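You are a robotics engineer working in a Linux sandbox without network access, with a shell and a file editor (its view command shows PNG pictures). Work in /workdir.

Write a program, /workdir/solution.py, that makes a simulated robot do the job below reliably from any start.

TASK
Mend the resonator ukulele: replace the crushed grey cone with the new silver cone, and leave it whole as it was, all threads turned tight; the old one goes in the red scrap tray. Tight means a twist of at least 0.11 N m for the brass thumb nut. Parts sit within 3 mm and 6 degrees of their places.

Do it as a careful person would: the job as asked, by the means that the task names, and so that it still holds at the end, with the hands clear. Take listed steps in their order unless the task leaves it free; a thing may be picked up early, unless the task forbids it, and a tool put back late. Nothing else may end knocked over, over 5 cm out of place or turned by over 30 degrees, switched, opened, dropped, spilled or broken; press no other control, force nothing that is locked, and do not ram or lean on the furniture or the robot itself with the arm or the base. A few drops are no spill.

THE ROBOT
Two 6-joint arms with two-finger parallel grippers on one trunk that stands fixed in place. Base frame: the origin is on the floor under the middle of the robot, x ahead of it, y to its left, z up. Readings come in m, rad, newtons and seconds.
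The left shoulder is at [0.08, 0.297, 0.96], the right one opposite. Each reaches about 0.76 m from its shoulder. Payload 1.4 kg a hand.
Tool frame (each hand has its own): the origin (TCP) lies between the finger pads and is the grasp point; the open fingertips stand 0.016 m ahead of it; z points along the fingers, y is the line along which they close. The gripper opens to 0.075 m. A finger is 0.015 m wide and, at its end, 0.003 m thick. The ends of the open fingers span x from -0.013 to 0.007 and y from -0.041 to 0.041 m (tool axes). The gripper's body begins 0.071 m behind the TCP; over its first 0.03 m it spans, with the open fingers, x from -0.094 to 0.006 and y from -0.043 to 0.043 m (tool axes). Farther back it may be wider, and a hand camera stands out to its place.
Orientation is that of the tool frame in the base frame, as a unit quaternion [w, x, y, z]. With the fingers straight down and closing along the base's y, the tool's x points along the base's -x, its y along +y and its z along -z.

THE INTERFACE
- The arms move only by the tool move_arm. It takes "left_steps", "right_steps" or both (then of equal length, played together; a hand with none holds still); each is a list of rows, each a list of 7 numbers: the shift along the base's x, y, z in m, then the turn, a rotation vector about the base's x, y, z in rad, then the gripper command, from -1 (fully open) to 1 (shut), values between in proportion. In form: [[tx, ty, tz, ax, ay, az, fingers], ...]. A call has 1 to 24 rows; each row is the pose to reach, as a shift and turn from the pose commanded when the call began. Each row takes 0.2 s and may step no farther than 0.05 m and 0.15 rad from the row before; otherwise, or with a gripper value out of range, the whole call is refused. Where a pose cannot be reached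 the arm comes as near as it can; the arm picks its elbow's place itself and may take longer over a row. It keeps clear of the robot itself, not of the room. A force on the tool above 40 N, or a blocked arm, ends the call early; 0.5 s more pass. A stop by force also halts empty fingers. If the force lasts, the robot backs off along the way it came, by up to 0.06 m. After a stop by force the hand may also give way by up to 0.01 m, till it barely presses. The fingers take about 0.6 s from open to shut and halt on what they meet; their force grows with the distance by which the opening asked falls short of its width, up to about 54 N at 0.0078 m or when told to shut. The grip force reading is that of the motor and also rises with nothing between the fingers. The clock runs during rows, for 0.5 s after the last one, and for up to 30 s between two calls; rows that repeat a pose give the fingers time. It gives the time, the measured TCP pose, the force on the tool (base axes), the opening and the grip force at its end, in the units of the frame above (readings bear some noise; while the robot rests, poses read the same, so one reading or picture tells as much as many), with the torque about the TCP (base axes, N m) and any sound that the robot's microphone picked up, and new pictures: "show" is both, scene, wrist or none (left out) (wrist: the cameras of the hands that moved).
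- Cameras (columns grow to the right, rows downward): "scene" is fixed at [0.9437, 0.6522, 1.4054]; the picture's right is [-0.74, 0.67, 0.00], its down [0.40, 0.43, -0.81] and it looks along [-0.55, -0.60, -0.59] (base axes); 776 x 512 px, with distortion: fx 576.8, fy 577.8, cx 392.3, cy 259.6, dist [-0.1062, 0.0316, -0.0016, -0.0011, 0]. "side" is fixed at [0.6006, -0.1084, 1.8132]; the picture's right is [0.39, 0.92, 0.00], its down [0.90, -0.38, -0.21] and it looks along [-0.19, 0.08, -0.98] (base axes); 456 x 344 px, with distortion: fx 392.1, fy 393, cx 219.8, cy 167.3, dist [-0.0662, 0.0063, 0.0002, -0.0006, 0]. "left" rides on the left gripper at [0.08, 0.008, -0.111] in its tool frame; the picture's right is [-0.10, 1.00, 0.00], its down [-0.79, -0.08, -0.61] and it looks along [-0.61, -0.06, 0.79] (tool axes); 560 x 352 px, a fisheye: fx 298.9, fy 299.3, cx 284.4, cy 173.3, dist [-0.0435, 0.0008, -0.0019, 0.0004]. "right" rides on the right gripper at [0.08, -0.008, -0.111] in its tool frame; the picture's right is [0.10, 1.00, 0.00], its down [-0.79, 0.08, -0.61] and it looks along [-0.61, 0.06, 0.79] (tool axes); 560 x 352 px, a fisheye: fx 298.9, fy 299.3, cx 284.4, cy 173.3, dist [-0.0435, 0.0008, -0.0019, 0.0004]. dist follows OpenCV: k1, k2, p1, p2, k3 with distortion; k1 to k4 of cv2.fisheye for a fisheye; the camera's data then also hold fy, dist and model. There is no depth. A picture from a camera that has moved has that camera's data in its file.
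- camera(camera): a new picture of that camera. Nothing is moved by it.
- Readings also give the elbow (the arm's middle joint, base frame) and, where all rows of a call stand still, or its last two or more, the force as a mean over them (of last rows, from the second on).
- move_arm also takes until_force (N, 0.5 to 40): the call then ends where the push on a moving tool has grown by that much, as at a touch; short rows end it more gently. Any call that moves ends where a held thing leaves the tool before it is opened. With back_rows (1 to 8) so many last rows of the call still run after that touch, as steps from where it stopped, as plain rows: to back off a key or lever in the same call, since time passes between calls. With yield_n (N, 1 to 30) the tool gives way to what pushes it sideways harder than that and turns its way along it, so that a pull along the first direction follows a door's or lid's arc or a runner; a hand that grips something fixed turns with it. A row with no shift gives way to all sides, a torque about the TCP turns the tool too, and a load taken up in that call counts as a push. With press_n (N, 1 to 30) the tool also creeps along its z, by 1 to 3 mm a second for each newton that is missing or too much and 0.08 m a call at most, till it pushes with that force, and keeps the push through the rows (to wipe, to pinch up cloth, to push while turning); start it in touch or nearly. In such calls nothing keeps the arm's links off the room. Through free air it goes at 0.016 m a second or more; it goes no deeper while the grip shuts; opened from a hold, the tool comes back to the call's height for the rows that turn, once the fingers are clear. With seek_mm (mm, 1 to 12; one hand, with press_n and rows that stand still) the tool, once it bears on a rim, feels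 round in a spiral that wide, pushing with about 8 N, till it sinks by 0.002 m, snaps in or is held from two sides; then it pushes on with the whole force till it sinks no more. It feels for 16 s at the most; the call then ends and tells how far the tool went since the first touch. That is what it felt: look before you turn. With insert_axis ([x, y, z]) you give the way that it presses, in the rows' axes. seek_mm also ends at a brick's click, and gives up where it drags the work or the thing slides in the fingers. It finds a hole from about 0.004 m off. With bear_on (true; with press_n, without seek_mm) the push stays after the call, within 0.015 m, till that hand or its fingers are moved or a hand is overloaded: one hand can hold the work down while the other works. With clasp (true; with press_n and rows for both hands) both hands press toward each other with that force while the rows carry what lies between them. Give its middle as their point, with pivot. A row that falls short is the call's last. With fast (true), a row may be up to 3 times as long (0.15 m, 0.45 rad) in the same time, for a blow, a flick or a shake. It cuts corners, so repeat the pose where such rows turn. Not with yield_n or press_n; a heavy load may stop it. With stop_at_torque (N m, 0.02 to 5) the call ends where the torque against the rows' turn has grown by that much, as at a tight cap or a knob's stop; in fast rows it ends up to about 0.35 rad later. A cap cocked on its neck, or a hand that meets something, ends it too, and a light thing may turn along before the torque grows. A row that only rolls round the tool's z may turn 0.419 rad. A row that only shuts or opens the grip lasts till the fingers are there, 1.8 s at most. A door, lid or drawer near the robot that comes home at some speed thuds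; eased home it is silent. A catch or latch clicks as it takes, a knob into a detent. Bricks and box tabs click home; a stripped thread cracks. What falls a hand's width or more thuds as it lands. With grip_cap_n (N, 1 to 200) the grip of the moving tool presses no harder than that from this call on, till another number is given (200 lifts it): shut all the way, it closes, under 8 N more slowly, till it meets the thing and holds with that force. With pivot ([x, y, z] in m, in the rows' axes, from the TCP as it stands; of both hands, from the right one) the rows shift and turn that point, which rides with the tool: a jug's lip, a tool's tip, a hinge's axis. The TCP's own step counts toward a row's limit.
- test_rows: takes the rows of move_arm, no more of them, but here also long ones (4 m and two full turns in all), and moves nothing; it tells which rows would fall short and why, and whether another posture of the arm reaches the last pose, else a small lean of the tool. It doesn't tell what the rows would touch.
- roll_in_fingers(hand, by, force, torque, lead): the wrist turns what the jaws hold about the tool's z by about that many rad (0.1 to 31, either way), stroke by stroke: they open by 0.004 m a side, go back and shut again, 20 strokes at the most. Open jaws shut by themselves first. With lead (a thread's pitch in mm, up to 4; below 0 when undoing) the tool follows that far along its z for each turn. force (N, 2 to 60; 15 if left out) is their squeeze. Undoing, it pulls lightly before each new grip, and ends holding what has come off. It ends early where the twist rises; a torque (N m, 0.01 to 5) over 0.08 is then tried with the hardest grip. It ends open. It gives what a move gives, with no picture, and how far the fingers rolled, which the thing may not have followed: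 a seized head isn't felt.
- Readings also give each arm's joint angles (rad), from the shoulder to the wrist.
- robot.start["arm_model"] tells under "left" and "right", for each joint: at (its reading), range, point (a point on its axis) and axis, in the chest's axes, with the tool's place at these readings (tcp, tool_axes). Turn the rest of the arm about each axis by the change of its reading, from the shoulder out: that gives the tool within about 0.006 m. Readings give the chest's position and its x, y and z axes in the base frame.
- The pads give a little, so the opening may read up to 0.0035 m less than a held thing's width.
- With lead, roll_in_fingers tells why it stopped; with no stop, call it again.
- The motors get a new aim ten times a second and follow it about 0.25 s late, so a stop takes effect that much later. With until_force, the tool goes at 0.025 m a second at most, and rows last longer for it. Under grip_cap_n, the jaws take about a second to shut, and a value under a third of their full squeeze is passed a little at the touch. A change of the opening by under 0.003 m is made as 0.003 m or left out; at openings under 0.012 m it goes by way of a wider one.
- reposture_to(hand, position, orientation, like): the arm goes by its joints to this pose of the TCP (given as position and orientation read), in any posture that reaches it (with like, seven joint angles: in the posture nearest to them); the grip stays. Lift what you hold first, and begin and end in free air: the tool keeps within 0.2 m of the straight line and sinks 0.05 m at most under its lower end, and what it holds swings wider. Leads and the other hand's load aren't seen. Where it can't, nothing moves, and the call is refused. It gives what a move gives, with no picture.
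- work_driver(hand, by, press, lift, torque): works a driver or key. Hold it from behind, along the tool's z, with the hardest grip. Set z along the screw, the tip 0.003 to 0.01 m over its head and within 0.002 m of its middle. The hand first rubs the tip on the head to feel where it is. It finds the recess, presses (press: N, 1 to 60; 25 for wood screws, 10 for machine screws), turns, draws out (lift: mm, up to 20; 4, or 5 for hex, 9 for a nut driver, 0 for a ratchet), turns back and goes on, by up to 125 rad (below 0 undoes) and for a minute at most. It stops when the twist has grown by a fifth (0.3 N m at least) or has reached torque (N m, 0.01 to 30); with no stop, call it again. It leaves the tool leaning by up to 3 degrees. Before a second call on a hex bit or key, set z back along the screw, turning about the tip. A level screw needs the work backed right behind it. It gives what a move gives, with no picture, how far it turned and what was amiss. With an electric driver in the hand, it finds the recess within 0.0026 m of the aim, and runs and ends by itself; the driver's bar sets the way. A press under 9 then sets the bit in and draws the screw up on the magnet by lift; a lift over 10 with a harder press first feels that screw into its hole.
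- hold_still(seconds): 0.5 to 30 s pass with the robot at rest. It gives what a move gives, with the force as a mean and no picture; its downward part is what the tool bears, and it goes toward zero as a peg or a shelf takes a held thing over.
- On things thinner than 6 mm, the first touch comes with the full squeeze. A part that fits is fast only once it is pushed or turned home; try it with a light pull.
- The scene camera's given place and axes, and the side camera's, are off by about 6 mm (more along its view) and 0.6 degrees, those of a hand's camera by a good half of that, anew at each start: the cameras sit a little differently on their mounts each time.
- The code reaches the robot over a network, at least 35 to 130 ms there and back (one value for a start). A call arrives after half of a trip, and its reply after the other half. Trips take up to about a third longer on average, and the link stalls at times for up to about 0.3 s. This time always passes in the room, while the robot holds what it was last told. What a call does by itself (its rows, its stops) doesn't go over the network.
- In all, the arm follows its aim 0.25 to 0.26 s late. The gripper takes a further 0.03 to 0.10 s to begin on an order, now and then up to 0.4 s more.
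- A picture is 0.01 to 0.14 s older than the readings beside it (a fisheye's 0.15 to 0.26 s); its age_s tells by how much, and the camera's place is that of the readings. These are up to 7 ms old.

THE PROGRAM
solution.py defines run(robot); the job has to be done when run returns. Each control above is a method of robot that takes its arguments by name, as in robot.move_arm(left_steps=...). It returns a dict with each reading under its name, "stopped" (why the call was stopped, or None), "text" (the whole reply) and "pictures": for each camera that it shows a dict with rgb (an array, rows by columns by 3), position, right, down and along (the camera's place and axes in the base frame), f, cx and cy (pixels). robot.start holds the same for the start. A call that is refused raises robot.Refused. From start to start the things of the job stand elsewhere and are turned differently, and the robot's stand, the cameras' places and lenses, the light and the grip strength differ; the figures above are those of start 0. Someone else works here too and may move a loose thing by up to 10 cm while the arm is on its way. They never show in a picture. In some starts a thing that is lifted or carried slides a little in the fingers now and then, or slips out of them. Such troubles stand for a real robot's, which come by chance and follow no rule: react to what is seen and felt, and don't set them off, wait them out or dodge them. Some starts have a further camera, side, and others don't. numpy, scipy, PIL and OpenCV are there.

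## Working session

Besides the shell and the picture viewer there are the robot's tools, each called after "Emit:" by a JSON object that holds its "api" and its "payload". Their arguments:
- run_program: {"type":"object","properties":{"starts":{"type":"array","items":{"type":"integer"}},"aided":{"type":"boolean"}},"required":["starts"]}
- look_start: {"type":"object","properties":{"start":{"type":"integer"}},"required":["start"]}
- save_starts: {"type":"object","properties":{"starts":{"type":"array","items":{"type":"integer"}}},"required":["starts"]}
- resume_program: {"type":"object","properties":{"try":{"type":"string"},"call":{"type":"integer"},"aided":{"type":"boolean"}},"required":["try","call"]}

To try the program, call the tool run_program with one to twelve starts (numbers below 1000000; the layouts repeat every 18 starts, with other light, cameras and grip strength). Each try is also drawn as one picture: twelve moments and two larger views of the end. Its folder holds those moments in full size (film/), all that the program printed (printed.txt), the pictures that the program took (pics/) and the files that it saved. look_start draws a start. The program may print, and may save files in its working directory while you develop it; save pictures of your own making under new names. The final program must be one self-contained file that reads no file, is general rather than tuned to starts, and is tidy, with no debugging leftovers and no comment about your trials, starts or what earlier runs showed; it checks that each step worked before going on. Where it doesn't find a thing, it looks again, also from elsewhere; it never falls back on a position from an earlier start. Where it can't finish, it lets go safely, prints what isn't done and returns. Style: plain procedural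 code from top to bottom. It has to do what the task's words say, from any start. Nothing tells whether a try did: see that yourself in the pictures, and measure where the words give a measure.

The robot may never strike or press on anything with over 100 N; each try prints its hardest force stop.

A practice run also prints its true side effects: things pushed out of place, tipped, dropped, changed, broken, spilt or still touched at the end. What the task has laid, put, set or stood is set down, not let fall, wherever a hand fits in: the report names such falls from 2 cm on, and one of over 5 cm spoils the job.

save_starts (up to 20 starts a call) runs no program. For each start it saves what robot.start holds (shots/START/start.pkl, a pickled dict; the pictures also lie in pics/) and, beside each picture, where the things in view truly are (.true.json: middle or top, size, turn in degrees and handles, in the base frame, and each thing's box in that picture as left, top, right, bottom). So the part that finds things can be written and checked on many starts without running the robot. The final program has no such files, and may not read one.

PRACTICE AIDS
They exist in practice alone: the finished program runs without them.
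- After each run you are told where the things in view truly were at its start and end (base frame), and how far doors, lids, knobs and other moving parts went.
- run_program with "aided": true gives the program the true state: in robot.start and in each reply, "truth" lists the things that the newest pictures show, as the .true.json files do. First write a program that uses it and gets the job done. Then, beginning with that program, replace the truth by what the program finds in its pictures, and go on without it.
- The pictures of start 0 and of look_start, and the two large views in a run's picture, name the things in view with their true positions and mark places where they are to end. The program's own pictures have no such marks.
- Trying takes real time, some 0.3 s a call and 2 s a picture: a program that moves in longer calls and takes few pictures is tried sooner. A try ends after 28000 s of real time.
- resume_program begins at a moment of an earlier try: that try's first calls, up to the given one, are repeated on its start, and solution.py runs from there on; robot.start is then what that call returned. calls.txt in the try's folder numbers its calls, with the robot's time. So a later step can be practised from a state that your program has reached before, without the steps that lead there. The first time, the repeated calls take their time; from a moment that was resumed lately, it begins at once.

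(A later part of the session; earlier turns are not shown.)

View /workdir/v/a.png

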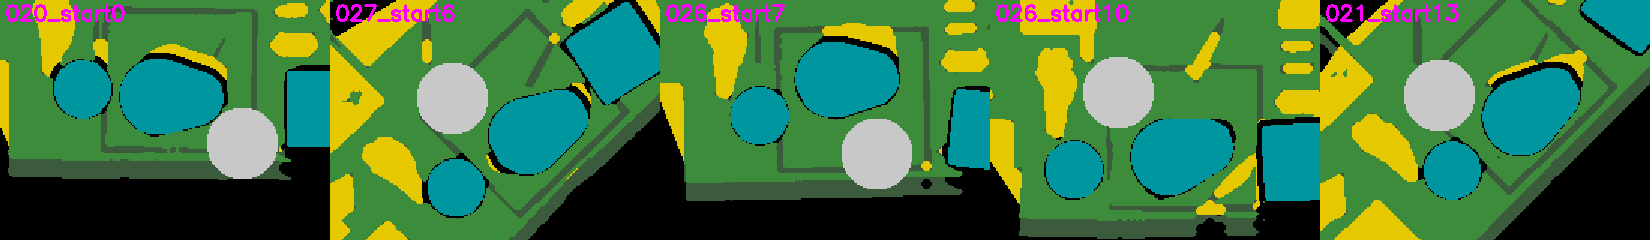

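Emit:
{"api": "run_program", "payload": {"starts": [0,2,3,5,6,8,9,11,14,17], "aided": true}}

```text
start 0: the program ran to its end; ended at 996 s after 376 calls; force stops 0; side effects: none; picture: runs/033_start0/film.png
truly, at the start (base frame, m): teal resonator ukulele body middle [0.509, 0.166, 0.774], turned -92.0 degrees; new silver cone middle [0.528, 0.403, 0.758], turned -91.0 degrees; round wooden bridge middle [0.51, 0.203, 0.813], turned -92.0 degrees; silver cover plate middle [0.51, 0.203, 0.813], turned -92.0 degrees; brass thumb nut middle [0.513, 0.288, 0.805], turned -92.0 degrees; brass thumb nut middle [0.573, 0.146, 0.805], turned -92.0 degrees; brass thumb nut middle [0.443, 0.151, 0.805], turned -92.0 degrees; crushed grey cone middle [0.51, 0.203, 0.792], turned -92.0 degrees; scrap top [0.479, -0.241, 0.744], turned -90.0 degrees; red scrap tray middle [0.479, -0.241, 0.754], turned -90.0 degrees
truly, at the end (base frame, m): teal resonator ukulele body middle [0.51, 0.167, 0.774], turned -90.0 degrees; new silver cone middle [0.51, 0.204, 0.792], turned -115.0 degrees; round wooden bridge middle [0.51, 0.204, 0.813], turned -90.0 degrees; silver cover plate middle [0.51, 0.204, 0.813], turned -90.0 degrees; brass thumb nut middle [0.51, 0.29, 0.805], turned 120.0 degrees; brass thumb nut middle [0.575, 0.15, 0.805], turned 177.0 degrees; brass thumb nut middle [0.445, 0.151, 0.805], turned 77.0 degrees; crushed grey cone middle [0.473, -0.246, 0.762], turned -113.0 degrees; scrap top [0.479, -0.241, 0.744], turned -90.0 degrees; red scrap tray middle [0.479, -0.241, 0.754], turned -90.0 degrees; steel pole piece middle [0.634, -0.441, 0.759], turned -90.0 degrees; steel pole piece middle [0.634, -0.475, 0.759], turned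 -90.0 degrees; steel pole piece middle [0.634, -0.509, 0.759], turned -90.0 degrees; steel pole piece middle [0.634, -0.543, 0.759], turned -90.0 degrees; pole block middle [0.652, -0.492, 0.747], turned -90.0 degrees; steel pole piece middle [0.67, -0.441, 0.759], turned -90.0 degrees
END call 376 t 996.4 real 2355

start 2: the program ran to its end; ended at 850 s after 327 calls; force stops 0; side effects: none; picture: runs/033_start2/film.png
truly, at the start (base frame, m): teal resonator ukulele body middle [0.372, 0.068, 0.774], turned -92.0 degrees; new silver cone middle [0.311, 0.325, 0.758], turned -91.0 degrees; round wooden bridge middle [0.374, 0.106, 0.813], turned -92.0 degrees; silver cover plate middle [0.374, 0.106, 0.813], turned -92.0 degrees; brass thumb nut middle [0.377, 0.19, 0.805], turned -92.0 degrees; brass thumb nut middle [0.436, 0.048, 0.805], turned -92.0 degrees; brass thumb nut middle [0.306, 0.054, 0.805], turned -92.0 degrees; crushed grey cone middle [0.374, 0.106, 0.792], turned -92.0 degrees; scrap top [0.323, -0.22, 0.744], turned -94.0 degrees; red scrap tray middle [0.323, -0.22, 0.754], turned -94.0 degrees; brass baseplate middle [0.5, -0.202, 0.747], turned -90.0 degrees; wound coil middle [0.585, -0.193, 0.746], turned -90.0 degrees; polishing cloth middle [0.544, 0.43, 0.76], its own corners [[0.553, 0.39, 0.741], [0.618, 0.45, 0.741], [0.566, 0.371, 0.765], [0.422, 0.464, 0.741]], 22% lying open
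truly, at the end (base frame, m): teal resonator ukulele body middle [0.372, 0.068, 0.774], turned -93.0 degrees; new silver cone middle [0.374, 0.105, 0.792], turned -130.0 degrees; round wooden bridge middle [0.374, 0.106, 0.813], turned -92.0 degrees; silver cover plate middle [0.375, 0.106, 0.813], turned -93.0 degrees; brass thumb nut middle [0.378, 0.191, 0.805], turned 177.0 degrees; brass thumb nut middle [0.437, 0.048, 0.805], turned 42.0 degrees; brass thumb nut middle [0.306, 0.054, 0.805], turned 141.0 degrees; crushed grey cone middle [0.317, -0.214, 0.762], turned -124.0 degrees; scrap top [0.323, -0.22, 0.744], turned -94.0 degrees; steel pole piece middle [0.484, -0.491, 0.759], turned -90.0 degrees; steel pole piece middle [0.484, -0.525, 0.759], turned -90.0 degrees; steel pole piece middle [0.484, -0.559, 0.759], turned -90.0 degrees; red scrap tray middle [0.323, -0.22, 0.754], turned -94.0 degrees; steel pole piece middle [0.484, -0.593, 0.759], turned -90.0 degrees; steel pole piece middle [0.52, -0.491, 0.759], turned -90.0 degrees; pole block middle [0.502, -0.543, 0.747], turned -90.0 degrees
END call 327 t 850.1 real 2045

start 3: the program ran to its end; ended at 997 s after 366 calls; force stops 0; side effects: none; picture: runs/033_start3/film.png
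truly, at the start (base frame, m): teal resonator ukulele body middle [0.456, 0.108, 0.774], turned -81.0 degrees; new silver cone middle [0.311, 0.375, 0.758], turned -96.0 degrees; round wooden bridge middle [0.45, 0.145, 0.813], turned -81.0 degrees; silver cover plate middle [0.45, 0.145, 0.813], turned -81.0 degrees; brass thumb nut middle [0.437, 0.229, 0.805], turned -81.0 degrees; brass thumb nut middle [0.523, 0.101, 0.805], turned -81.0 degrees; brass thumb nut middle [0.394, 0.082, 0.805], turned -81.0 degrees; crushed grey cone middle [0.45, 0.145, 0.792], turned -81.0 degrees; scrap top [0.32, -0.267, 0.744], turned -82.0 degrees; red scrap tray middle [0.32, -0.267, 0.754], turned -82.0 degrees; brass baseplate middle [0.5, -0.202, 0.747], turned -90.0 degrees; polishing cloth middle [0.544, 0.43, 0.76], its own corners [[0.553, 0.39, 0.741], [0.618, 0.45, 0.741], [0.565, 0.371, 0.765], [0.422, 0.464, 0.741]], 22% lying open; wound coil middle [0.585, -0.192, 0.746], turned -90.0 degrees
truly, at the end (base frame, m): teal resonator ukulele body middle [0.457, 0.108, 0.774], turned -82.0 degrees; new silver cone middle [0.452, 0.146, 0.792], turned -156.0 degrees; round wooden bridge middle [0.452, 0.146, 0.813], turned -82.0 degrees; silver cover plate middle [0.452, 0.144, 0.813], turned -82.0 degrees; brass thumb nut middle [0.439, 0.229, 0.805], turned 109.0 degrees; brass thumb nut middle [0.524, 0.1, 0.805], turned -129.0 degrees; brass thumb nut middle [0.395, 0.081, 0.805], turned 118.0 degrees; crushed grey cone middle [0.323, -0.271, 0.762], turned -104.0 degrees; scrap top [0.323, -0.266, 0.744], turned -82.0 degrees; red scrap tray middle [0.323, -0.266, 0.754], turned -82.0 degrees; steel pole piece middle [0.484, -0.491, 0.759], turned -90.0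 degrees; steel pole piece middle [0.484, -0.525, 0.759], turned -90.0 degrees; steel pole piece middle [0.484, -0.559, 0.759], turned -90.0 degrees; steel pole piece middle [0.52, -0.491, 0.759], turned -90.0 degrees; steel pole piece middle [0.484, -0.593, 0.759], turned -90.0 degrees; polishing cloth middle [0.544, 0.43, 0.76], its own corners [[0.553, 0.39, 0.741], [0.618, 0.45, 0.741], [0.566, 0.37, 0.765], [0.422, 0.464, 0.741]], 22% lying open
END call 366 t 996.6 real 2374

start 5: the program ran to its end; ended at 909 s after 339 calls; force stops 0; side effects: none; picture: runs/033_start5/film.png
truly, at the start (base frame, m): teal resonator ukulele body middle [0.48, 0.099, 0.774], turned -120.0 degrees; new silver cone middle [0.49, 0.363, 0.759], turned -90.0 degrees; round wooden bridge middle [0.499, 0.131, 0.813], turned -120.0 degrees; silver cover plate middle [0.499, 0.131, 0.813], turned -120.0 degrees; brass thumb nut middle [0.541, 0.205, 0.805], turned -120.0 degrees; brass thumb nut middle [0.527, 0.051, 0.805], turned -120.0 degrees; brass thumb nut middle [0.415, 0.117, 0.805], turned -120.0 degrees; crushed grey cone middle [0.499, 0.131, 0.792], turned -120.0 degrees; scrap top [0.44, -0.285, 0.744], turned -87.0 degrees; red scrap tray middle [0.44, -0.285, 0.754], turned -87.0 degrees; polishing cloth middle [0.644, 0.43, 0.76], its own corners [[0.653, 0.39, 0.741], [0.718, 0.45, 0.741], [0.666, 0.371, 0.765], [0.522, 0.464, 0.741]], 22% lying open; brass baseplate middle [0.6, -0.202, 0.747], turned -90.0 degrees
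truly, at the end (base frame, m): teal resonator ukulele body middle [0.48, 0.099, 0.774], turned -121.0 degrees; new silver cone middle [0.5, 0.131, 0.792], turned -120.0 degrees; round wooden bridge middle [0.501, 0.13, 0.813], turned -120.0 degrees; silver cover plate middle [0.498, 0.131, 0.813], turned -121.0 degrees; brass thumb nut middle [0.542, 0.204, 0.805], turned -75.0 degrees; brass thumb nut middle [0.527, 0.051, 0.805], turned 149.0 degrees; brass thumb nut middle [0.415, 0.117, 0.805], turned 161.0 degrees; crushed grey cone middle [0.436, -0.291, 0.762], turned -165.0 degrees; scrap top [0.44, -0.285, 0.744], turned -87.0 degrees; red scrap tray middle [0.44, -0.285, 0.754], turned -87.0 degrees; steel pole piece middle [0.584, -0.491, 0.759], turned -90.0 degrees; steel pole piece middle [0.584, -0.525, 0.759], turned -90.0 degrees; steel pole piece middle [0.584, -0.559, 0.759], turned -90.0 degrees; steel pole piece middle [0.584, -0.593, 0.759], turned -90.0 degrees; pole block middle [0.602, -0.543, 0.747], turned -90.0 degrees; steel pole piece middle [0.62, -0.491, 0.759], turned -90.0 degrees
END call 339 t 909.3 real 2240

start 6: the program ran to its end; ended at 925 s after 356 calls; force stops 0; side effects: none; picture: runs/033_start6/film.png
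truly, at the start (base frame, m): teal resonator ukulele body middle [0.422, 0.066, 0.774], turned -60.0 degrees; new silver cone middle [0.267, 0.285, 0.759], turned -45.0 degrees; round wooden bridge middle [0.403, 0.098, 0.813], turned -60.0 degrees; silver cover plate middle [0.403, 0.098, 0.813], turned -60.0 degrees; brass thumb nut middle [0.36, 0.172, 0.805], turned -60.0 degrees; brass thumb nut middle [0.487, 0.084, 0.805], turned -60.0 degrees; brass thumb nut middle [0.375, 0.018, 0.805], turned -60.0 degrees; crushed grey cone middle [0.403, 0.098, 0.792], turned -60.0 degrees; scrap top [0.629, -0.155, 0.744], turned -58.0 degrees; polishing cloth middle [0.329, 0.441, 0.76], its own corners [[0.363, 0.419, 0.741], [0.367, 0.508, 0.741], [0.385, 0.414, 0.765], [0.218, 0.379, 0.741]], 22% lying open; red scrap tray middle [0.629, -0.155, 0.754], turned -58.0 degrees; wax tin middle [0.493, 0.553, 0.76], turned -45.0 degrees; white spray cap middle [0.433, 0.613, 0.759], turned -45.0 degrees
truly, at the end (base frame, m): teal resonator ukulele body middle [0.423, 0.066, 0.774], turned -60.0 degrees; new silver cone middle [0.405, 0.098, 0.792], turned -21.0 degrees; round wooden bridge middle [0.405, 0.098, 0.813], turned -59.0 degrees; silver cover plate middle [0.405, 0.098, 0.813], turned -60.0 degrees; brass thumb nut middle [0.361, 0.172, 0.805], turned -163.0 degrees; brass thumb nut middle [0.488, 0.084, 0.805], turned -168.0 degrees; brass thumb nut middle [0.375, 0.018, 0.805], turned 88.0 degrees; crushed grey cone middle [0.622, -0.158, 0.762], turned -95.0 degrees; scrap top [0.629, -0.155, 0.744], turned -58.0 degrees; polishing cloth middle [0.328, 0.442, 0.76], its own corners [[0.363, 0.419, 0.741], [0.367, 0.508, 0.741], [0.385, 0.415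, 0.765], [0.22, 0.399, 0.742]], 22% lying open; black tone knob middle [0.153, 0.608, 0.756], turned -45.0 degrees; white spray cap middle [0.433, 0.613, 0.759], turned -45.0 degrees; gold volume knob middle [0.112, 0.649, 0.756], turned -45.0 degrees; wax tin middle [0.493, 0.553, 0.76], turned -45.0 degrees; small parts board middle [0.198, 0.735, 0.75], turned -45.0 degrees; gold volume knob middle [0.071, 0.69, 0.756], turned -45.0 degrees
  #159 t441 TROUBLE the arm did not get where it was sent
  #162 t448 TROUBLE the arm did not get where it was sent
END call 356 t 924.6 real 2174

start 8: the program ran to its end; ended at 789 s after 316 calls; force stops 0; side effects: none; picture: runs/033_start8/film.png
truly, at the start (base frame, m): teal resonator ukulele body middle [0.455, 0.149, 0.774], turned -126.0 degrees; new silver cone middle [0.34, 0.413, 0.759], turned -90.0 degrees; round wooden bridge middle [0.477, 0.179, 0.813], turned -126.0 degrees; silver cover plate middle [0.477, 0.179, 0.813], turned -126.0 degrees; brass thumb nut middle [0.526, 0.248, 0.805], turned -126.0 degrees; brass thumb nut middle [0.497, 0.097, 0.805], turned -126.0 degrees; brass thumb nut middle [0.392, 0.173, 0.805], turned -126.0 degrees; crushed grey cone middle [0.477, 0.179, 0.792], turned -126.0 degrees; scrap top [0.278, -0.208, 0.744], turned -78.0 degrees; red scrap tray middle [0.278, -0.208, 0.754], turned -78.0 degrees; brass baseplate middle [0.45, -0.152, 0.747], turned -90.0 degrees; wound coil middle [0.535, -0.142, 0.746], turned -90.0 degrees; polishing cloth middle [0.494, 0.48, 0.76], its own corners [[0.503, 0.44, 0.741], [0.568, 0.5, 0.741], [0.515, 0.421, 0.765], [0.372, 0.514, 0.741]], 22% lying open; wound coil middle [0.593, -0.142, 0.746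], turned -90.0 degrees
truly, at the end (base frame, m): teal resonator ukulele body middle [0.454, 0.149, 0.774], turned -126.0 degrees; new silver cone middle [0.476, 0.18, 0.792], turned -125.0 degrees; round wooden bridge middle [0.476, 0.18, 0.813], turned -126.0 degrees; silver cover plate middle [0.476, 0.18, 0.813], turned -126.0 degrees; brass thumb nut middle [0.526, 0.249, 0.805], turned 107.0 degrees; brass thumb nut middle [0.496, 0.097, 0.805], turned -31.0 degrees; brass thumb nut middle [0.391, 0.174, 0.805], turned 112.0 degrees; crushed grey cone middle [0.269, -0.203, 0.762], turned -176.0 degrees; scrap top [0.278, -0.208, 0.744], turned -78.0 degrees; steel pole piece middle [0.434, -0.441, 0.759], turned -90.0 degrees; steel pole piece middle [0.434, -0.475, 0.759], turned -90.0 degrees; steel pole piece middle [0.434, -0.509, 0.759], turned -90.0 degrees; steel pole piece middle [0.434, -0.543, 0.759], turned -90.0 degrees; pole block middle [0.452, -0.492, 0.747], turned -90.0 degrees; steel pole piece middle [0.47, -0.441, 0.759], turned -90.0 degrees; steel pole piece middle [0.47, -0.475, 0.759], turned -90.0 degrees
END call 316 t 789.1 real 1897

start 9: the program ran to its end; ended at 519 s after 200 calls; force stops 0; side effects: none; picture: runs/033_start9/film.png
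truly, at the start (base frame, m): teal resonator ukulele body middle [0.482, 0.104, 0.774], turned -54.0 degrees; new silver cone middle [0.423, 0.374, 0.758], turned -82.0 degrees; round wooden bridge middle [0.46, 0.134, 0.813], turned -54.0 degrees; silver cover plate middle [0.46, 0.134, 0.813], turned -54.0 degrees; brass thumb nut middle [0.41, 0.203, 0.805], turned -54.0 degrees; brass thumb nut middle [0.545, 0.129, 0.805], turned -54.0 degrees; brass thumb nut middle [0.44, 0.052, 0.805], turned -54.0 degrees; crushed grey cone middle [0.46, 0.134, 0.792], turned -54.0 degrees; scrap top [0.423, -0.211, 0.744], turned -90.0 degrees; red scrap tray middle [0.423, -0.211, 0.754], turned -90.0 degrees; brass baseplate middle [0.6, -0.202, 0.747], turned -90.0 degrees
truly, at the end (base frame, m): teal resonator ukulele body middle [0.482, 0.104, 0.774], turned -54.0 degrees; new silver cone middle [0.43, 0.373, 0.758], turned -89.0 degrees; round wooden bridge middle [0.372, -0.043, 0.748], turned -138.0 degrees; silver cover plate middle [0.635, 0.246, 0.755], turned -95.0 degrees; brass thumb nut middle [0.369, 0.244, 0.744], turned -34.0 degrees; brass thumb nut middle [0.51, 0.265, 0.744], turned -19.0 degrees; brass thumb nut middle [0.38, 0.015, 0.744], turned 81.0 degrees; crushed grey cone middle [0.421, -0.217, 0.762], turned -89.0 degrees; scrap top [0.423, -0.211, 0.744], turned -90.0 degrees; red scrap tray middle [0.423, -0.211, 0.754], turned -90.0 degrees; steel pole piece middle [0.584, -0.491, 0.759], turned -90.0 degrees; steel pole piece middle [0.584, -0.525, 0.759], turned -90.0 degrees; steel pole piece middle [0.584, -0.559, 0.759], turned -90.0 degrees; steel pole piece middle [0.584, -0.593, 0.759], turned -90.0 degrees; pole block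 middle [0.602, -0.542, 0.747], turned -90.0 degrees; steel pole piece middle [0.62, -0.491, 0.759], turned -90.0 degrees
  #165 t456 TROUBLE the arm did not get where it was sent
  #166 t458 TROUBLE the arm did not get where it was sent
  #192 t505 TROUBLE the arm did not get where it was sent
  #193 t508 TROUBLE the arm did not get where it was sent
GAVE UP the arm did not get where it was sent

start 11: the program ran to its end; ended at 846 s after 345 calls; force stops 0; side effects: none; picture: runs/033_start11/film.png
truly, at the start (base frame, m): teal resonator ukulele body middle [0.446, 0.107, 0.774], turned -107.0 degrees; new silver cone middle [0.39, 0.363, 0.759], turned -90.0 degrees; round wooden bridge middle [0.457, 0.143, 0.813], turned -107.0 degrees; silver cover plate middle [0.457, 0.143, 0.813], turned -107.0 degrees; brass thumb nut middle [0.482, 0.224, 0.805], turned -107.0 degrees; brass thumb nut middle [0.503, 0.072, 0.805], turned -107.0 degrees; brass thumb nut middle [0.379, 0.11, 0.805], turned -107.0 degrees; crushed grey cone middle [0.457, 0.143, 0.792], turned -107.0 degrees; scrap top [0.345, -0.211, 0.744], turned -90.0 degrees; red scrap tray middle [0.345, -0.211, 0.754], turned -90.0 degrees; brass baseplate middle [0.5, -0.202, 0.747], turned -90.0 degrees; polishing cloth middle [0.544, 0.43, 0.76], its own corners [[0.553, 0.39, 0.741], [0.618, 0.45, 0.741], [0.566, 0.371, 0.765], [0.422, 0.464, 0.741]], 22% lying open; wound coil middle [0.585, -0.193, 0.746], turned -90.0 degrees
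truly, at the end (base frame, m): teal resonator ukulele body middle [0.446, 0.108, 0.774], turned -108.0 degrees; new silver cone middle [0.459, 0.143, 0.792], turned -126.0 degrees; round wooden bridge middle [0.46, 0.143, 0.813], turned -110.0 degrees; silver cover plate middle [0.458, 0.143, 0.813], turned -108.0 degrees; brass thumb nut middle [0.484, 0.225, 0.805], turned -116.0 degrees; brass thumb nut middle [0.503, 0.072, 0.805], turned -119.0 degrees; brass thumb nut middle [0.379, 0.112, 0.805], turned -29.0 degrees; crushed grey cone middle [0.337, -0.208, 0.762], turned -147.0 degrees; scrap top [0.345, -0.211, 0.744], turned -90.0 degrees; steel pole piece middle [0.484, -0.491, 0.759], turned -90.0 degrees; steel pole piece middle [0.484, -0.525, 0.759], turned -90.0 degrees; steel pole piece middle [0.484, -0.559, 0.759], turned -90.0 degrees; red scrap tray middle [0.345, -0.211, 0.754], turned -90.0 degrees; steel pole piece middle [0.52, -0.491, 0.759], turned -90.0 degrees; pole block middle [0.502, -0.543, 0.747], turned -90.0 degrees; steel pole piece middle [0.484, -0.593, 0.759], turned -90.0 degrees
  #155 t416 TROUBLE the arm did not get where it was sent
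  #156 t418 TROUBLE the arm did not get where it was sent
END call 345 t 846.4 real 2068

start 14: the program ran to its end; ended at 907 s after 349 calls; force stops 0; side effects: none; picture: runs/033_start14/film.png
truly, at the start (base frame, m): teal resonator ukulele body middle [0.479, 0.128, 0.774], turned -91.0 degrees; new silver cone middle [0.49, 0.363, 0.759], turned -90.0 degrees; round wooden bridge middle [0.48, 0.165, 0.813], turned -91.0 degrees; silver cover plate middle [0.48, 0.165, 0.813], turned -91.0 degrees; brass thumb nut middle [0.481, 0.25, 0.805], turned -91.0 degrees; brass thumb nut middle [0.544, 0.11, 0.805], turned -91.0 degrees; brass thumb nut middle [0.414, 0.112, 0.805], turned -91.0 degrees; crushed grey cone middle [0.48, 0.165, 0.792], turned -91.0 degrees; scrap top [0.448, -0.288, 0.744], turned -88.0 degrees; red scrap tray middle [0.448, -0.288, 0.754], turned -88.0 degrees; brass baseplate middle [0.6, -0.202, 0.747], turned -90.0 degrees; polishing cloth middle [0.644, 0.43, 0.76], its own corners [[0.653, 0.39, 0.741], [0.718, 0.45, 0.741], [0.666, 0.371, 0.765], [0.522, 0.464, 0.741]], 22% lying open
truly, at the end (base frame, m): teal resonator ukulele body middle [0.479, 0.127, 0.774], turned -91.0 degrees; new silver cone middle [0.48, 0.164, 0.792], turned -121.0 degrees; round wooden bridge middle [0.479, 0.164, 0.813], turned -90.0 degrees; silver cover plate middle [0.48, 0.164, 0.813], turned -91.0 degrees; brass thumb nut middle [0.481, 0.249, 0.805], turned -77.0 degrees; brass thumb nut middle [0.543, 0.108, 0.805], turned -173.0 degrees; brass thumb nut middle [0.413, 0.111, 0.805], turned 5.0 degrees; crushed grey cone middle [0.44, -0.293, 0.762], turned -137.0 degrees; scrap top [0.448,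 -0.288, 0.744], turned -88.0 degrees; red scrap tray middle [0.448, -0.288, 0.754], turned -88.0 degrees; steel pole piece middle [0.584, -0.491, 0.759], turned -90.0 degrees; steel pole piece middle [0.584, -0.525, 0.759], turned -90.0 degrees; steel pole piece middle [0.584, -0.559, 0.759], turned -90.0 degrees; steel pole piece middle [0.584, -0.593, 0.759], turned -90.0 degrees; pole block middle [0.602, -0.543, 0.747], turned -90.0 degrees; steel pole piece middle [0.62, -0.491, 0.759], turned -90.0 degrees
END call 349 t 906.6 real 2173

start 17: the program ran to its end; ended at 892 s after 325 calls; force stops 0; side effects: none; picture: runs/033_start17/film.png
truly, at the start (base frame, m): teal resonator ukulele body middle [0.406, 0.127, 0.774], turned -19.0 degrees; new silver cone middle [0.231, 0.32, 0.759], turned -45.0 degrees; round wooden bridge middle [0.371, 0.139, 0.813], turned -19.0 degrees; silver cover plate middle [0.371, 0.139, 0.813], turned -19.0 degrees; brass thumb nut middle [0.291, 0.168, 0.805], turned -19.0 degrees; brass thumb nut middle [0.444, 0.182, 0.805], turned -19.0 degrees; brass thumb nut middle [0.401, 0.06, 0.805], turned -19.0 degrees; crushed grey cone middle [0.371, 0.139, 0.792], turned -19.0 degrees; scrap top [0.578, -0.113, 0.744], turned -41.0 degrees; polishing cloth middle [0.293, 0.476, 0.76], its own corners [[0.328, 0.454, 0.741], [0.331, 0.543, 0.741], [0.35, 0.45, 0.765], [0.182, 0.414, 0.741]], 22% lying open; red scrap tray middle [0.578, -0.113, 0.754], turned -41.0 degrees
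truly, at the end (base frame, m): teal resonator ukulele body middle [0.405, 0.126, 0.774], turned -20.0 degrees; new silver cone middle [0.371, 0.139, 0.792], turned -9.0 degrees; round wooden bridge middle [0.371, 0.139, 0.813], turned -21.0 degrees; silver cover plate middle [0.37, 0.139, 0.813], turned -20.0 degrees; brass thumb nut middle [0.29, 0.169, 0.805], turned 1.0 degrees; brass thumb nut middle [0.444, 0.181, 0.805], turned -94.0 degrees; brass thumb nut middle [0.398, 0.059, 0.805], turned -139.0 degrees; crushed grey cone middle [0.57, -0.116, 0.762], turned -55.0 degrees; scrap top [0.579, -0.113, 0.744], turned -41.0 degrees; polishing cloth middle [0.293, 0.474, 0.759], its own corners [[0.328, 0.454, 0.741], [0.331, 0.543, 0.741], [0.351, 0.45, 0.76], [0.184, 0.409, 0.741]], 22% lying open; wax tin middle [0.458, 0.589, 0.76], turned -45.0 degrees; white spray cap middle [0.398, 0.649, 0.759], turned -45.0 degrees; black tone knob middle [0.117, 0.643, 0.756], turned -45.0 degrees; knurled cap nut middle [0.163, 0.686, 0.754], turned -45.0 degrees; knurled cap nut middle [0.205, 0.728, 0.754], turned -45.0 degrees; polish spray middle [0.458, 0.709, 0.791], turned -45.0 degrees
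END call 325 t 892.2 real 2011
```

```bash
cd /workdir; W=330 ./nt 033_start9 7 7 | head -16; echo; W=330 ./nt 033_start11 7 7 | head -12; echo;  W=330 ./nt 033_start6 6 7 | grep -B8 -A3 TROUBLE | head -30
```

```text
STEP 7 seat the new cone call 158 t 443.9 real 965
  #158 t444 grip left new cone swing 0 tilt 10 spare 1 [472.1 136.5 774.8  -0.   -0.  -53.9]
  #159 t446 sight new cone 0.84 126 [-0.5  1.2 -1.1  0.5 -0.1 -0. ]
  #159 t446 grip left new cone swing 0 tilt 10 spare 1 [472.1 136.5 774.8  -0.   -0.  -53.9]
  #160 t448 sight new cone 0.82 108 [-0.8 -0.9  1.1  1.1 -0.1 -0. ]
  #163 t452 shut new cone 0.0224 49.2 [ 0.4  0.4  0.8 -0.1 -0.2  0. ]
  #163 t452 draw clear 21 [-0.9 -0.5 -0. ] 0.04
  #165 t456 TROUBLE the arm did not get where it was sent
  #165 t456 let go: there is no place in reach for the new cone
  #165 t456 let go: there is no place in reach for the new cone
  #165 t456 let go: there is no place in reach for the new cone
  #166 t458 TROUBLE the arm did not get where it was sent
  #166 t458 let go: there is no place in reach for the new cone
  #166 t458 let go: there is no place in reach for the new cone
  #166 t458 let go: there is no place in reach for the new cone
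  #184 t491 sight new cone 0.87 127 [ 1.2 -1.  -0.7 -0.3 -0.7 -0. ]

STEP 7 seat the new cone call 147 t 400.5 real 876
  #147 t400 grip left new cone swing 0 tilt 10 spare 1 [ 450.2  142.9  773.8   -0.2   -0.  -107.3]
  #148 t405 sight new cone 0.76 116 [-0.1  0.1 -0.5  0.3 -0.3 -0. ]
  #148 t405 grip left new cone swing 0 tilt 10 spare 1 [ 450.2  142.9  773.8   -0.2   -0.  -107.3]
  #149 t407 sight new cone 0.66 89 [-0.4 -0.1  0.4  0.4 -0.3 -0. ]
  #152 t410 shut new cone 0.0221 56.3 [ 0.3 -0.5  0.3  0.1  0.  -0. ]
  #152 t410 draw clear 103 [-0.7 -0.7 -0. ] 0.02
  #155 t416 TROUBLE the arm did not get where it was sent
  #155 t416 let go: there is no place in reach for the new cone
  #155 t416 let go: there is no place in reach for the new cone
  #155 t416 let go: there is no place in reach for the new cone
  #156 t418 TROUBLE the arm did not get where it was sent

  #150 t424 sight crushed cone 0.97 111 [-4.3 -1.1 -0.1  0.   0.5 -0. ]
STEP 7 seat the new cone call 151 t 427.2 real 926
  #151 t427 grip left new cone swing -40 tilt 10 spare 1 [392.3 100.1 774.9  -0.2   0.  -59.4]
  #152 t430 sight new cone 0.53 82 [ 0.4 -0.9  0.2  0.1  0.3  0. ]
  #152 t430 grip left new cone swing -40 tilt 10 spare 1 [392.3 100.1 774.9  -0.2   0.  -59.4]
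  #153 t432 sight new cone 0.71 95 [ 0.1 -0.4 -0.1  0.3 -0.2  0. ]
  #156 t436 shut new cone 0.0225 53.6 [ 0.6  0.3 -0.2  0.1 -0.1 -0. ]
  #156 t436 draw clear 128 [-0. -1. -0.] 0.03
  #159 t441 TROUBLE the arm did not get where it was sent
  #159 t441 let go: there is no place in reach for the new cone
  #159 t441 let go: there is no place in reach for the new cone
  #159 t441 let go: there is no place in reach for the new cone
  #162 t448 TROUBLE the arm did not get where it was sent
  #177 t477 sight new cone 0.67 102 [ 2.5  2.1 -0.1  0.1  0.  -0. ]
  #178 t479 sight body 1.0 129 [11.2  6.7 -1.9 -0.2 -0.4 -1.4]
        TRUE cone [0.267, 0.263, 0.758] -45.0  0.74 | plate [0.511, 0.292, 0.755] -90.0  0.74 | cone [0.622, -0.158, 0.762] -95.0  0.744 | tray [0.629, -0.155, 0.754] -58.0  0.74 | baseplate [0.744, -0.037, 0.747] -45.0  0.74
```

```bash
cd /workdir; wc -l src/*.py; cat src/h_carry.py
```

```text
   91 src/a_geom.py
   93 src/b_parts.py
  144 src/c_vision.py
  125 src/d_arm.py
  123 src/e_move.py
  209 src/f_things.py
  163 src/g_room.py
  253 src/h_carry.py
  157 src/i_nuts.py
  139 src/y_run.py
   82 src/z_dev.py
 1579 total


# ---------------------------------------------------------------- taking and putting

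def holds(arm):
    return arm.load is not None and arm.gap > arm.load.shut + 1.2 * MM


def measure_load(arm):
    """Renew how the load sits in the fingers, where it may have slid; whether the newest picture told that."""
    part, tool = arm.load, true_pose(arm)
    if not holds(arm):
        raise Trouble(f'the {part.name} slipped from the fingers')
    view = hand_view(arm, hide_fingers=part.outline is not NUT)
    rise = 0.05 * MM if part.outline is NUT else min(2 * MM, part.radius / 20)
    spread = np.array([0.5 * MM, 2 * MM, rise, 2 * DEG, 0.5 * DEG, 0.7 * DEG])
    slides = [level(*TIP) @ twist(np.r_[x * MM, 0, z * MM, 0, pitch * DEG, 0]) @ level(*-TIP)
              for pitch in (0, -7, 7, -15, 15)[:1 if part.outline is NUT else 5] for z in (0, 4) for x in (0, -4, 4)]
    found = best_of(fit(view, part.outline, tool @ slide @ arm.held, spread) for slide in slides)
    note('held', part.name, round(found.share, 2), found.hits, pose=found.pose, was=tool @ arm.held)
    if found.share > 0.45:
        arm.held = inv(tool) @ found.pose
    part.pose = tool @ arm.held
    return found.share > 0.45


def hover(job, arm, part, heading, tilt):
    """Bring the open fingers a little over a part and see afresh where it is."""
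    arm.opening = part.width + 12 * MM
    tool = raised(grip_pose(part, heading, tilt), 25 * MM)
    near = norm((aimed_pose(arm) - tool)[:2, 3]) < 12 * MM
    (move if near else travel)(arm, tool, look=True)
    if not sight(job, arm, job.body if part.seated else part):
        raise Trouble(f'the {part.name} is no longer where it was')


def draw_clear(job, arm):
    """Slide the load away from what lies against it, bearing down so that a rag caught on its rim stays on the mat.

    Where the room for that is short, the stroke begins nearer to the rag. Gives the shift that the load has made.
    """
    part, tool, heights = arm.load, aimed_pose(arm), height_map(job, arm.load)
    offsets = np.stack([MAP_X, MAP_Y], -1)[job.clutter] - part.pose[:2, 3]
    near = offsets[norm(offsets, axis=1) < part.radius + 0.04]
    if len(near) < 10:
        return np.eye(4)
    away, rim = -np.r_[np.median(near, 0), 0] / norm(np.median(near, 0)), apply(part.pose, part.hull[0])
    taken = (heights > TABLE) & (MAP_X > BEAM_FRONT + 2 * CELL) & ~footprint(rim, CELL)
    for room in (0.04, 0.03, 0.02, 0.01):
        end = level(*away * room)
        if not (taken & footprint(apply(end, rim))).any() and clears(arm, end @ tool, part.width, heights, 0):
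            break
    start = level(*away * (room - 0.04)) @ tool
    note('draw clear', len(near), away.round(2), room)
    if room < 0.04:
        follow(arm, [raised(pose, 6 * MM) for pose in (tool, tool, start, start)])
    move(arm, raised(start, -5.5 * MM), 3 * MM)
    move(arm, raised(end @ tool, -5.5 * MM), 4 * MM)
    return end


def pick(job, arm, part, heading, tilt):
    """Take a part, lift it clear of what it stood on, and check that it came and came alone."""
    yaw = yaw_of(part.pose)
    hover(job, arm, part, heading, tilt)
    if part.period:
        heading += wrap(yaw_of(part.pose) - yaw)
    tool = grip_pose(part, heading, tilt)
    settle(arm, tool)
    set_fingers(arm, part.shut)
    arm.load, arm.held, arm.came_from = part, inv(true_pose(arm)) @ squared_to(part, heading), tool
    arm.held[1, 3] = 0
    note('shut', part.name, arm.gap, arm.reply[arm.side + '_finger_force'], pose=true_pose(arm), was=tool)
    if not holds(arm):
        arm.load = None
        raise Trouble(f'the fingers missed the {part.name}')
    was_seated, part.seated = part.seated, False
    if part is job.new_cone and part.pose[2, 3] < TABLE + 15 * MM:
        tool = arm.came_from = draw_clear(job, arm) @ tool
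    move(arm, raised(tool, 2 * part.depth + 5 * MM if was_seated else 15 * MM), 6 * MM, look=True)
    truth(part.name)
    if was_seated and holds(arm):
        sight(job, arm, job.body)
        note('lifted', pose=part.pose, was=job.body.pose @ part.seat)
        if (inv(job.body.pose @ part.seat) @ part.pose)[2, 3] < part.depth + 2 * MM:
            move(arm, tool, 6 * MM)
            arm.load, part.seated = None, True
            raise Trouble(f'the {part.name} is not free')
    measure_load(arm)
    under_beam = BEAM_FRONT + part.radius + 8 * MM - part.pose[0, 3]
    if under_beam > 0:
        move(arm, level(under_beam, 0, 0) @ aimed_pose(arm), 0.01)


def first_placing(job, arm, goals, keyed=False):
    """The first of the goals at which the hand can put its load, turned as suits it."""
    heights = height_map(job, arm.load)
    for spare in (1, 0.5, 0):
        for goal in goals:
            turned = placing(arm, arm.load, arm.held, goal, keyed, heights, spare)
            if turned is not None:
                return turned
    raise Trouble(f'there is no place in reach for the {arm.load.name}')


def has_moved(job, arm, base):
    """Look past the load, from one side and the other, for a thing that it hides; whether that has been moved."""
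    was, tool, shoulder = base.pose, at_cruise(aimed_pose(arm)), level(*arm.pivots[0])
    for turn in np.array([12, -12, 22, -22]) * DEG * (1 if arm.side == 'left' else -1):
        travel(arm, shoulder @ level(0, 0, 0, turn) @ inv(shoulder) @ tool, look=True)
        if sight(job, arm, base, 0.13):
            return norm((base.pose - was)[:2, 3]) > 8 * MM or abs(wrap(yaw_of(base.pose) - yaw_of(was))) > 3 * DEG
    raise Trouble(f'the {base.name} is no longer where it was')


def bring_over(job, arm, base, seat, keyed=False):
    """Carry the load to just over its seat in the body or the tray; gives the seat, turned as suits the hand."""
    part = arm.load
    for _ in range(3):
        turned = inv(base.pose) @ first_placing(job, arm, [base.pose @ seat], keyed)
        travel(arm, at_cruise(base.pose @ turned @ inv(arm.held)), look=True)
        measured = measure_load(arm)
        if sight(job, arm, base) or not has_moved(job, arm, base):
            break
    else:
        raise Trouble(f'the {base.name} does not stay where it is')
    move(arm, at_cruise(base.pose @ turned @ inv(arm.held)))
    move(arm, raised(base.pose @ turned, part.depth + max(part.depth + 4 * MM, 12 * MM)) @ inv(arm.held), look=True)
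    measured |= measure_load(arm)
    if not sight(job, arm, base) and base is job.body:
        raise Trouble('the body is no longer where it was')
    if not measured and base is job.body and part.outline is not NUT:
        raise Trouble(f'the {part.name} sits badly in the fingers')
    return turned


def over_seat(job, arm, seat, height, aside):
    """The tool's pose with the load level over its seat; where that is out of reach, with the load as it hangs."""
    goal, now = job.body.pose @ seat @ level(aside, 0, height), true_pose(arm)
    tool = goal @ inv(arm.held)
    return tool if in_reach(arm, tool, 0) else level(*(goal - now @ arm.held)[:3, 3]) @ now


def off_seat(job, arm, seat):
    """How the load lies off its seat in the newest picture, as a pose in the seat's frame."""
    if arm.load.outline is not CONE:  # the well's edge would be taken for the cone's
        measure_load(arm)
    sight(job, arm, job.body)
    off = inv(job.body.pose @ seat) @ true_pose(arm) @ arm.held
    note('OFF', arm.reply[arm.side + '_ft_force'], pose=off)
    return off


def stir(arm, goal, off):
    """Bearing lightly on a rim, feel round the goal in shrinking circles, wide enough for the joints' play."""
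    force, depth = arm.reply[arm.side + '_ft_force'][2], arm.load.depth
    sink = depth / 3 + max(0, off[2, 3] - depth) if force < 1.5 else max(2.5 - force, -10) * 0.4 * MM
    centre = goal @ level(*-0.7 * off[:2, 3], 0, -yaw_of(off) * bool(arm.load.period)) @ inv(goal) @ aimed_pose(arm)
    sizes, along = np.interp(range(21), [0, 2, 6, 19, 20], [0.4, 1, 1, 0.15, 0]) * MM, rot(UP * heading_of(centre))
    steps = [(4 * size * np.sin(1.05 * k), 6 * size * np.cos(1.05 * k), -min(sink, (k + 1) * MM / 2))
             for k, size in enumerate(sizes)]
    follow(arm, [level(*along @ step) @ centre for step in steps], look=True)


def press_home(job, arm, seat):
    """Lower the load by sight onto its stud, pin or well, stir it till it drops in, and press it down.

    A nut is first set beside the middle of its stud's top: that tells how far from the camera it truly is.
    """
    part, aside = arm.load, 3 * MM * (arm.load.outline is NUT)
    first, caught = (-5, part.depth - 3 * MM) if part.period else (-3.5, part.depth / 2)
    near = min(part.depth, 6 * MM)
    for _ in range(3):
        for rise in (7, 4, 2.5, first):
            nudge(arm, over_seat(job, arm, seat, part.depth + rise * MM, aside), look=True)
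            off = off_seat(job, arm, seat)
        if aside:
            line = (arm.mount - arm.held)[:3, 3]
            arm.held = level(*line * (part.depth - off[2, 3]) / (true_pose(arm)[2, :3] @ line)) @ arm.held
            off = off_seat(job, arm, seat)
        for _ in range(6):
            if off[2, 3] < caught or norm(off[:2, 3]) > 7 * MM:
                break
            stir(arm, job.body.pose @ seat, off)
            off = off_seat(job, arm, seat)
        if off[2, 3] < caught and norm(off[:2, 3]) < near:
            move(arm, raised(true_pose(arm), -off[2, 3] - 3 * MM), 6 * MM, look=True)
            off = off_seat(job, arm, seat)
            truth(part.name)
            if holds(arm) and off[2, 3] < near / 2 and norm(off[:2, 3]) < near:
                return
        move(arm, raised(true_pose(arm), part.depth + 12 * MM - off[2, 3]), 3 * MM, look=True)
        measure_load(arm)
    raise Trouble(f'the {part.name} does not go into its seat')


def release(arm):
    """Open the fingers, rise a little, and take a picture."""
    part = arm.load
    part.pose = true_pose(arm) @ arm.held
    set_fingers(arm, part.width + 12 * MM)
    arm.load = None
    move(arm, raised(aimed_pose(arm), 35 * MM), 0.015, look=True)
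    truth(part.name)


def lower_onto(arm, goal):
    tool = goal @ inv(arm.held)
    follow(arm, [raised(tool, rise * MM) for rise in (20, 8, 2, -2, -4)])
    release(arm)


def set_aside(job, arm):
    """Put the load on a free place on the table."""
    part = arm.load
    spot = first_placing(job, arm, free_spots(job, arm, part))
    travel(arm, raised(spot, 45 * MM) @ inv(arm.held), look=True)
    measure_load(arm)
    check_spot(job, arm, part, spot)
    lower_onto(arm, spot)
    if not sight(job, arm, part):
        raise Trouble(f'the {part.name} does not lie where it was put')


def fetch(job, arm, part, goals, keyed=False, tilts=TILTS):
    """Find a part and take it with a grip that suits one of the goals."""
    thing = job.body if part.seated else part
    try:
        grip = choose_grip(job, arm, part, goals(), keyed, tilts)
        locate(job, arm, thing, wrap(grip.heading - bearing(arm, part.pose[:3, 3])), min(grip.tilt, 25 * DEG))
    except Trouble:
        locate(job, arm, thing)
    grip = choose_grip(job, arm, part, goals(), keyed, tilts)
    pick(job, arm, part, grip.heading, grip.tilt)


def let_go(job):
    """Leave both hands empty and clear of the work, with whatever they held set down."""
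    for arm in (job.left, job.right):
        for _ in range(3):
            if holds(arm):
                try:
                    set_aside(job, arm)
                except Trouble as trouble:
                    note('let go:', trouble)
        if holds(arm):
            travel(arm, arm.came_from)
            release(arm)
        elif arm.load:
            arm.load.pose = level(*(true_pose(arm) @ arm.held)[:2, 3], TABLE, yaw_of(true_pose(arm) @ arm.held))
        arm.load = None
        set_fingers(arm, min(0.075, arm.gap + 10 * MM), grip_cap_n=200)
        park(arm)
```

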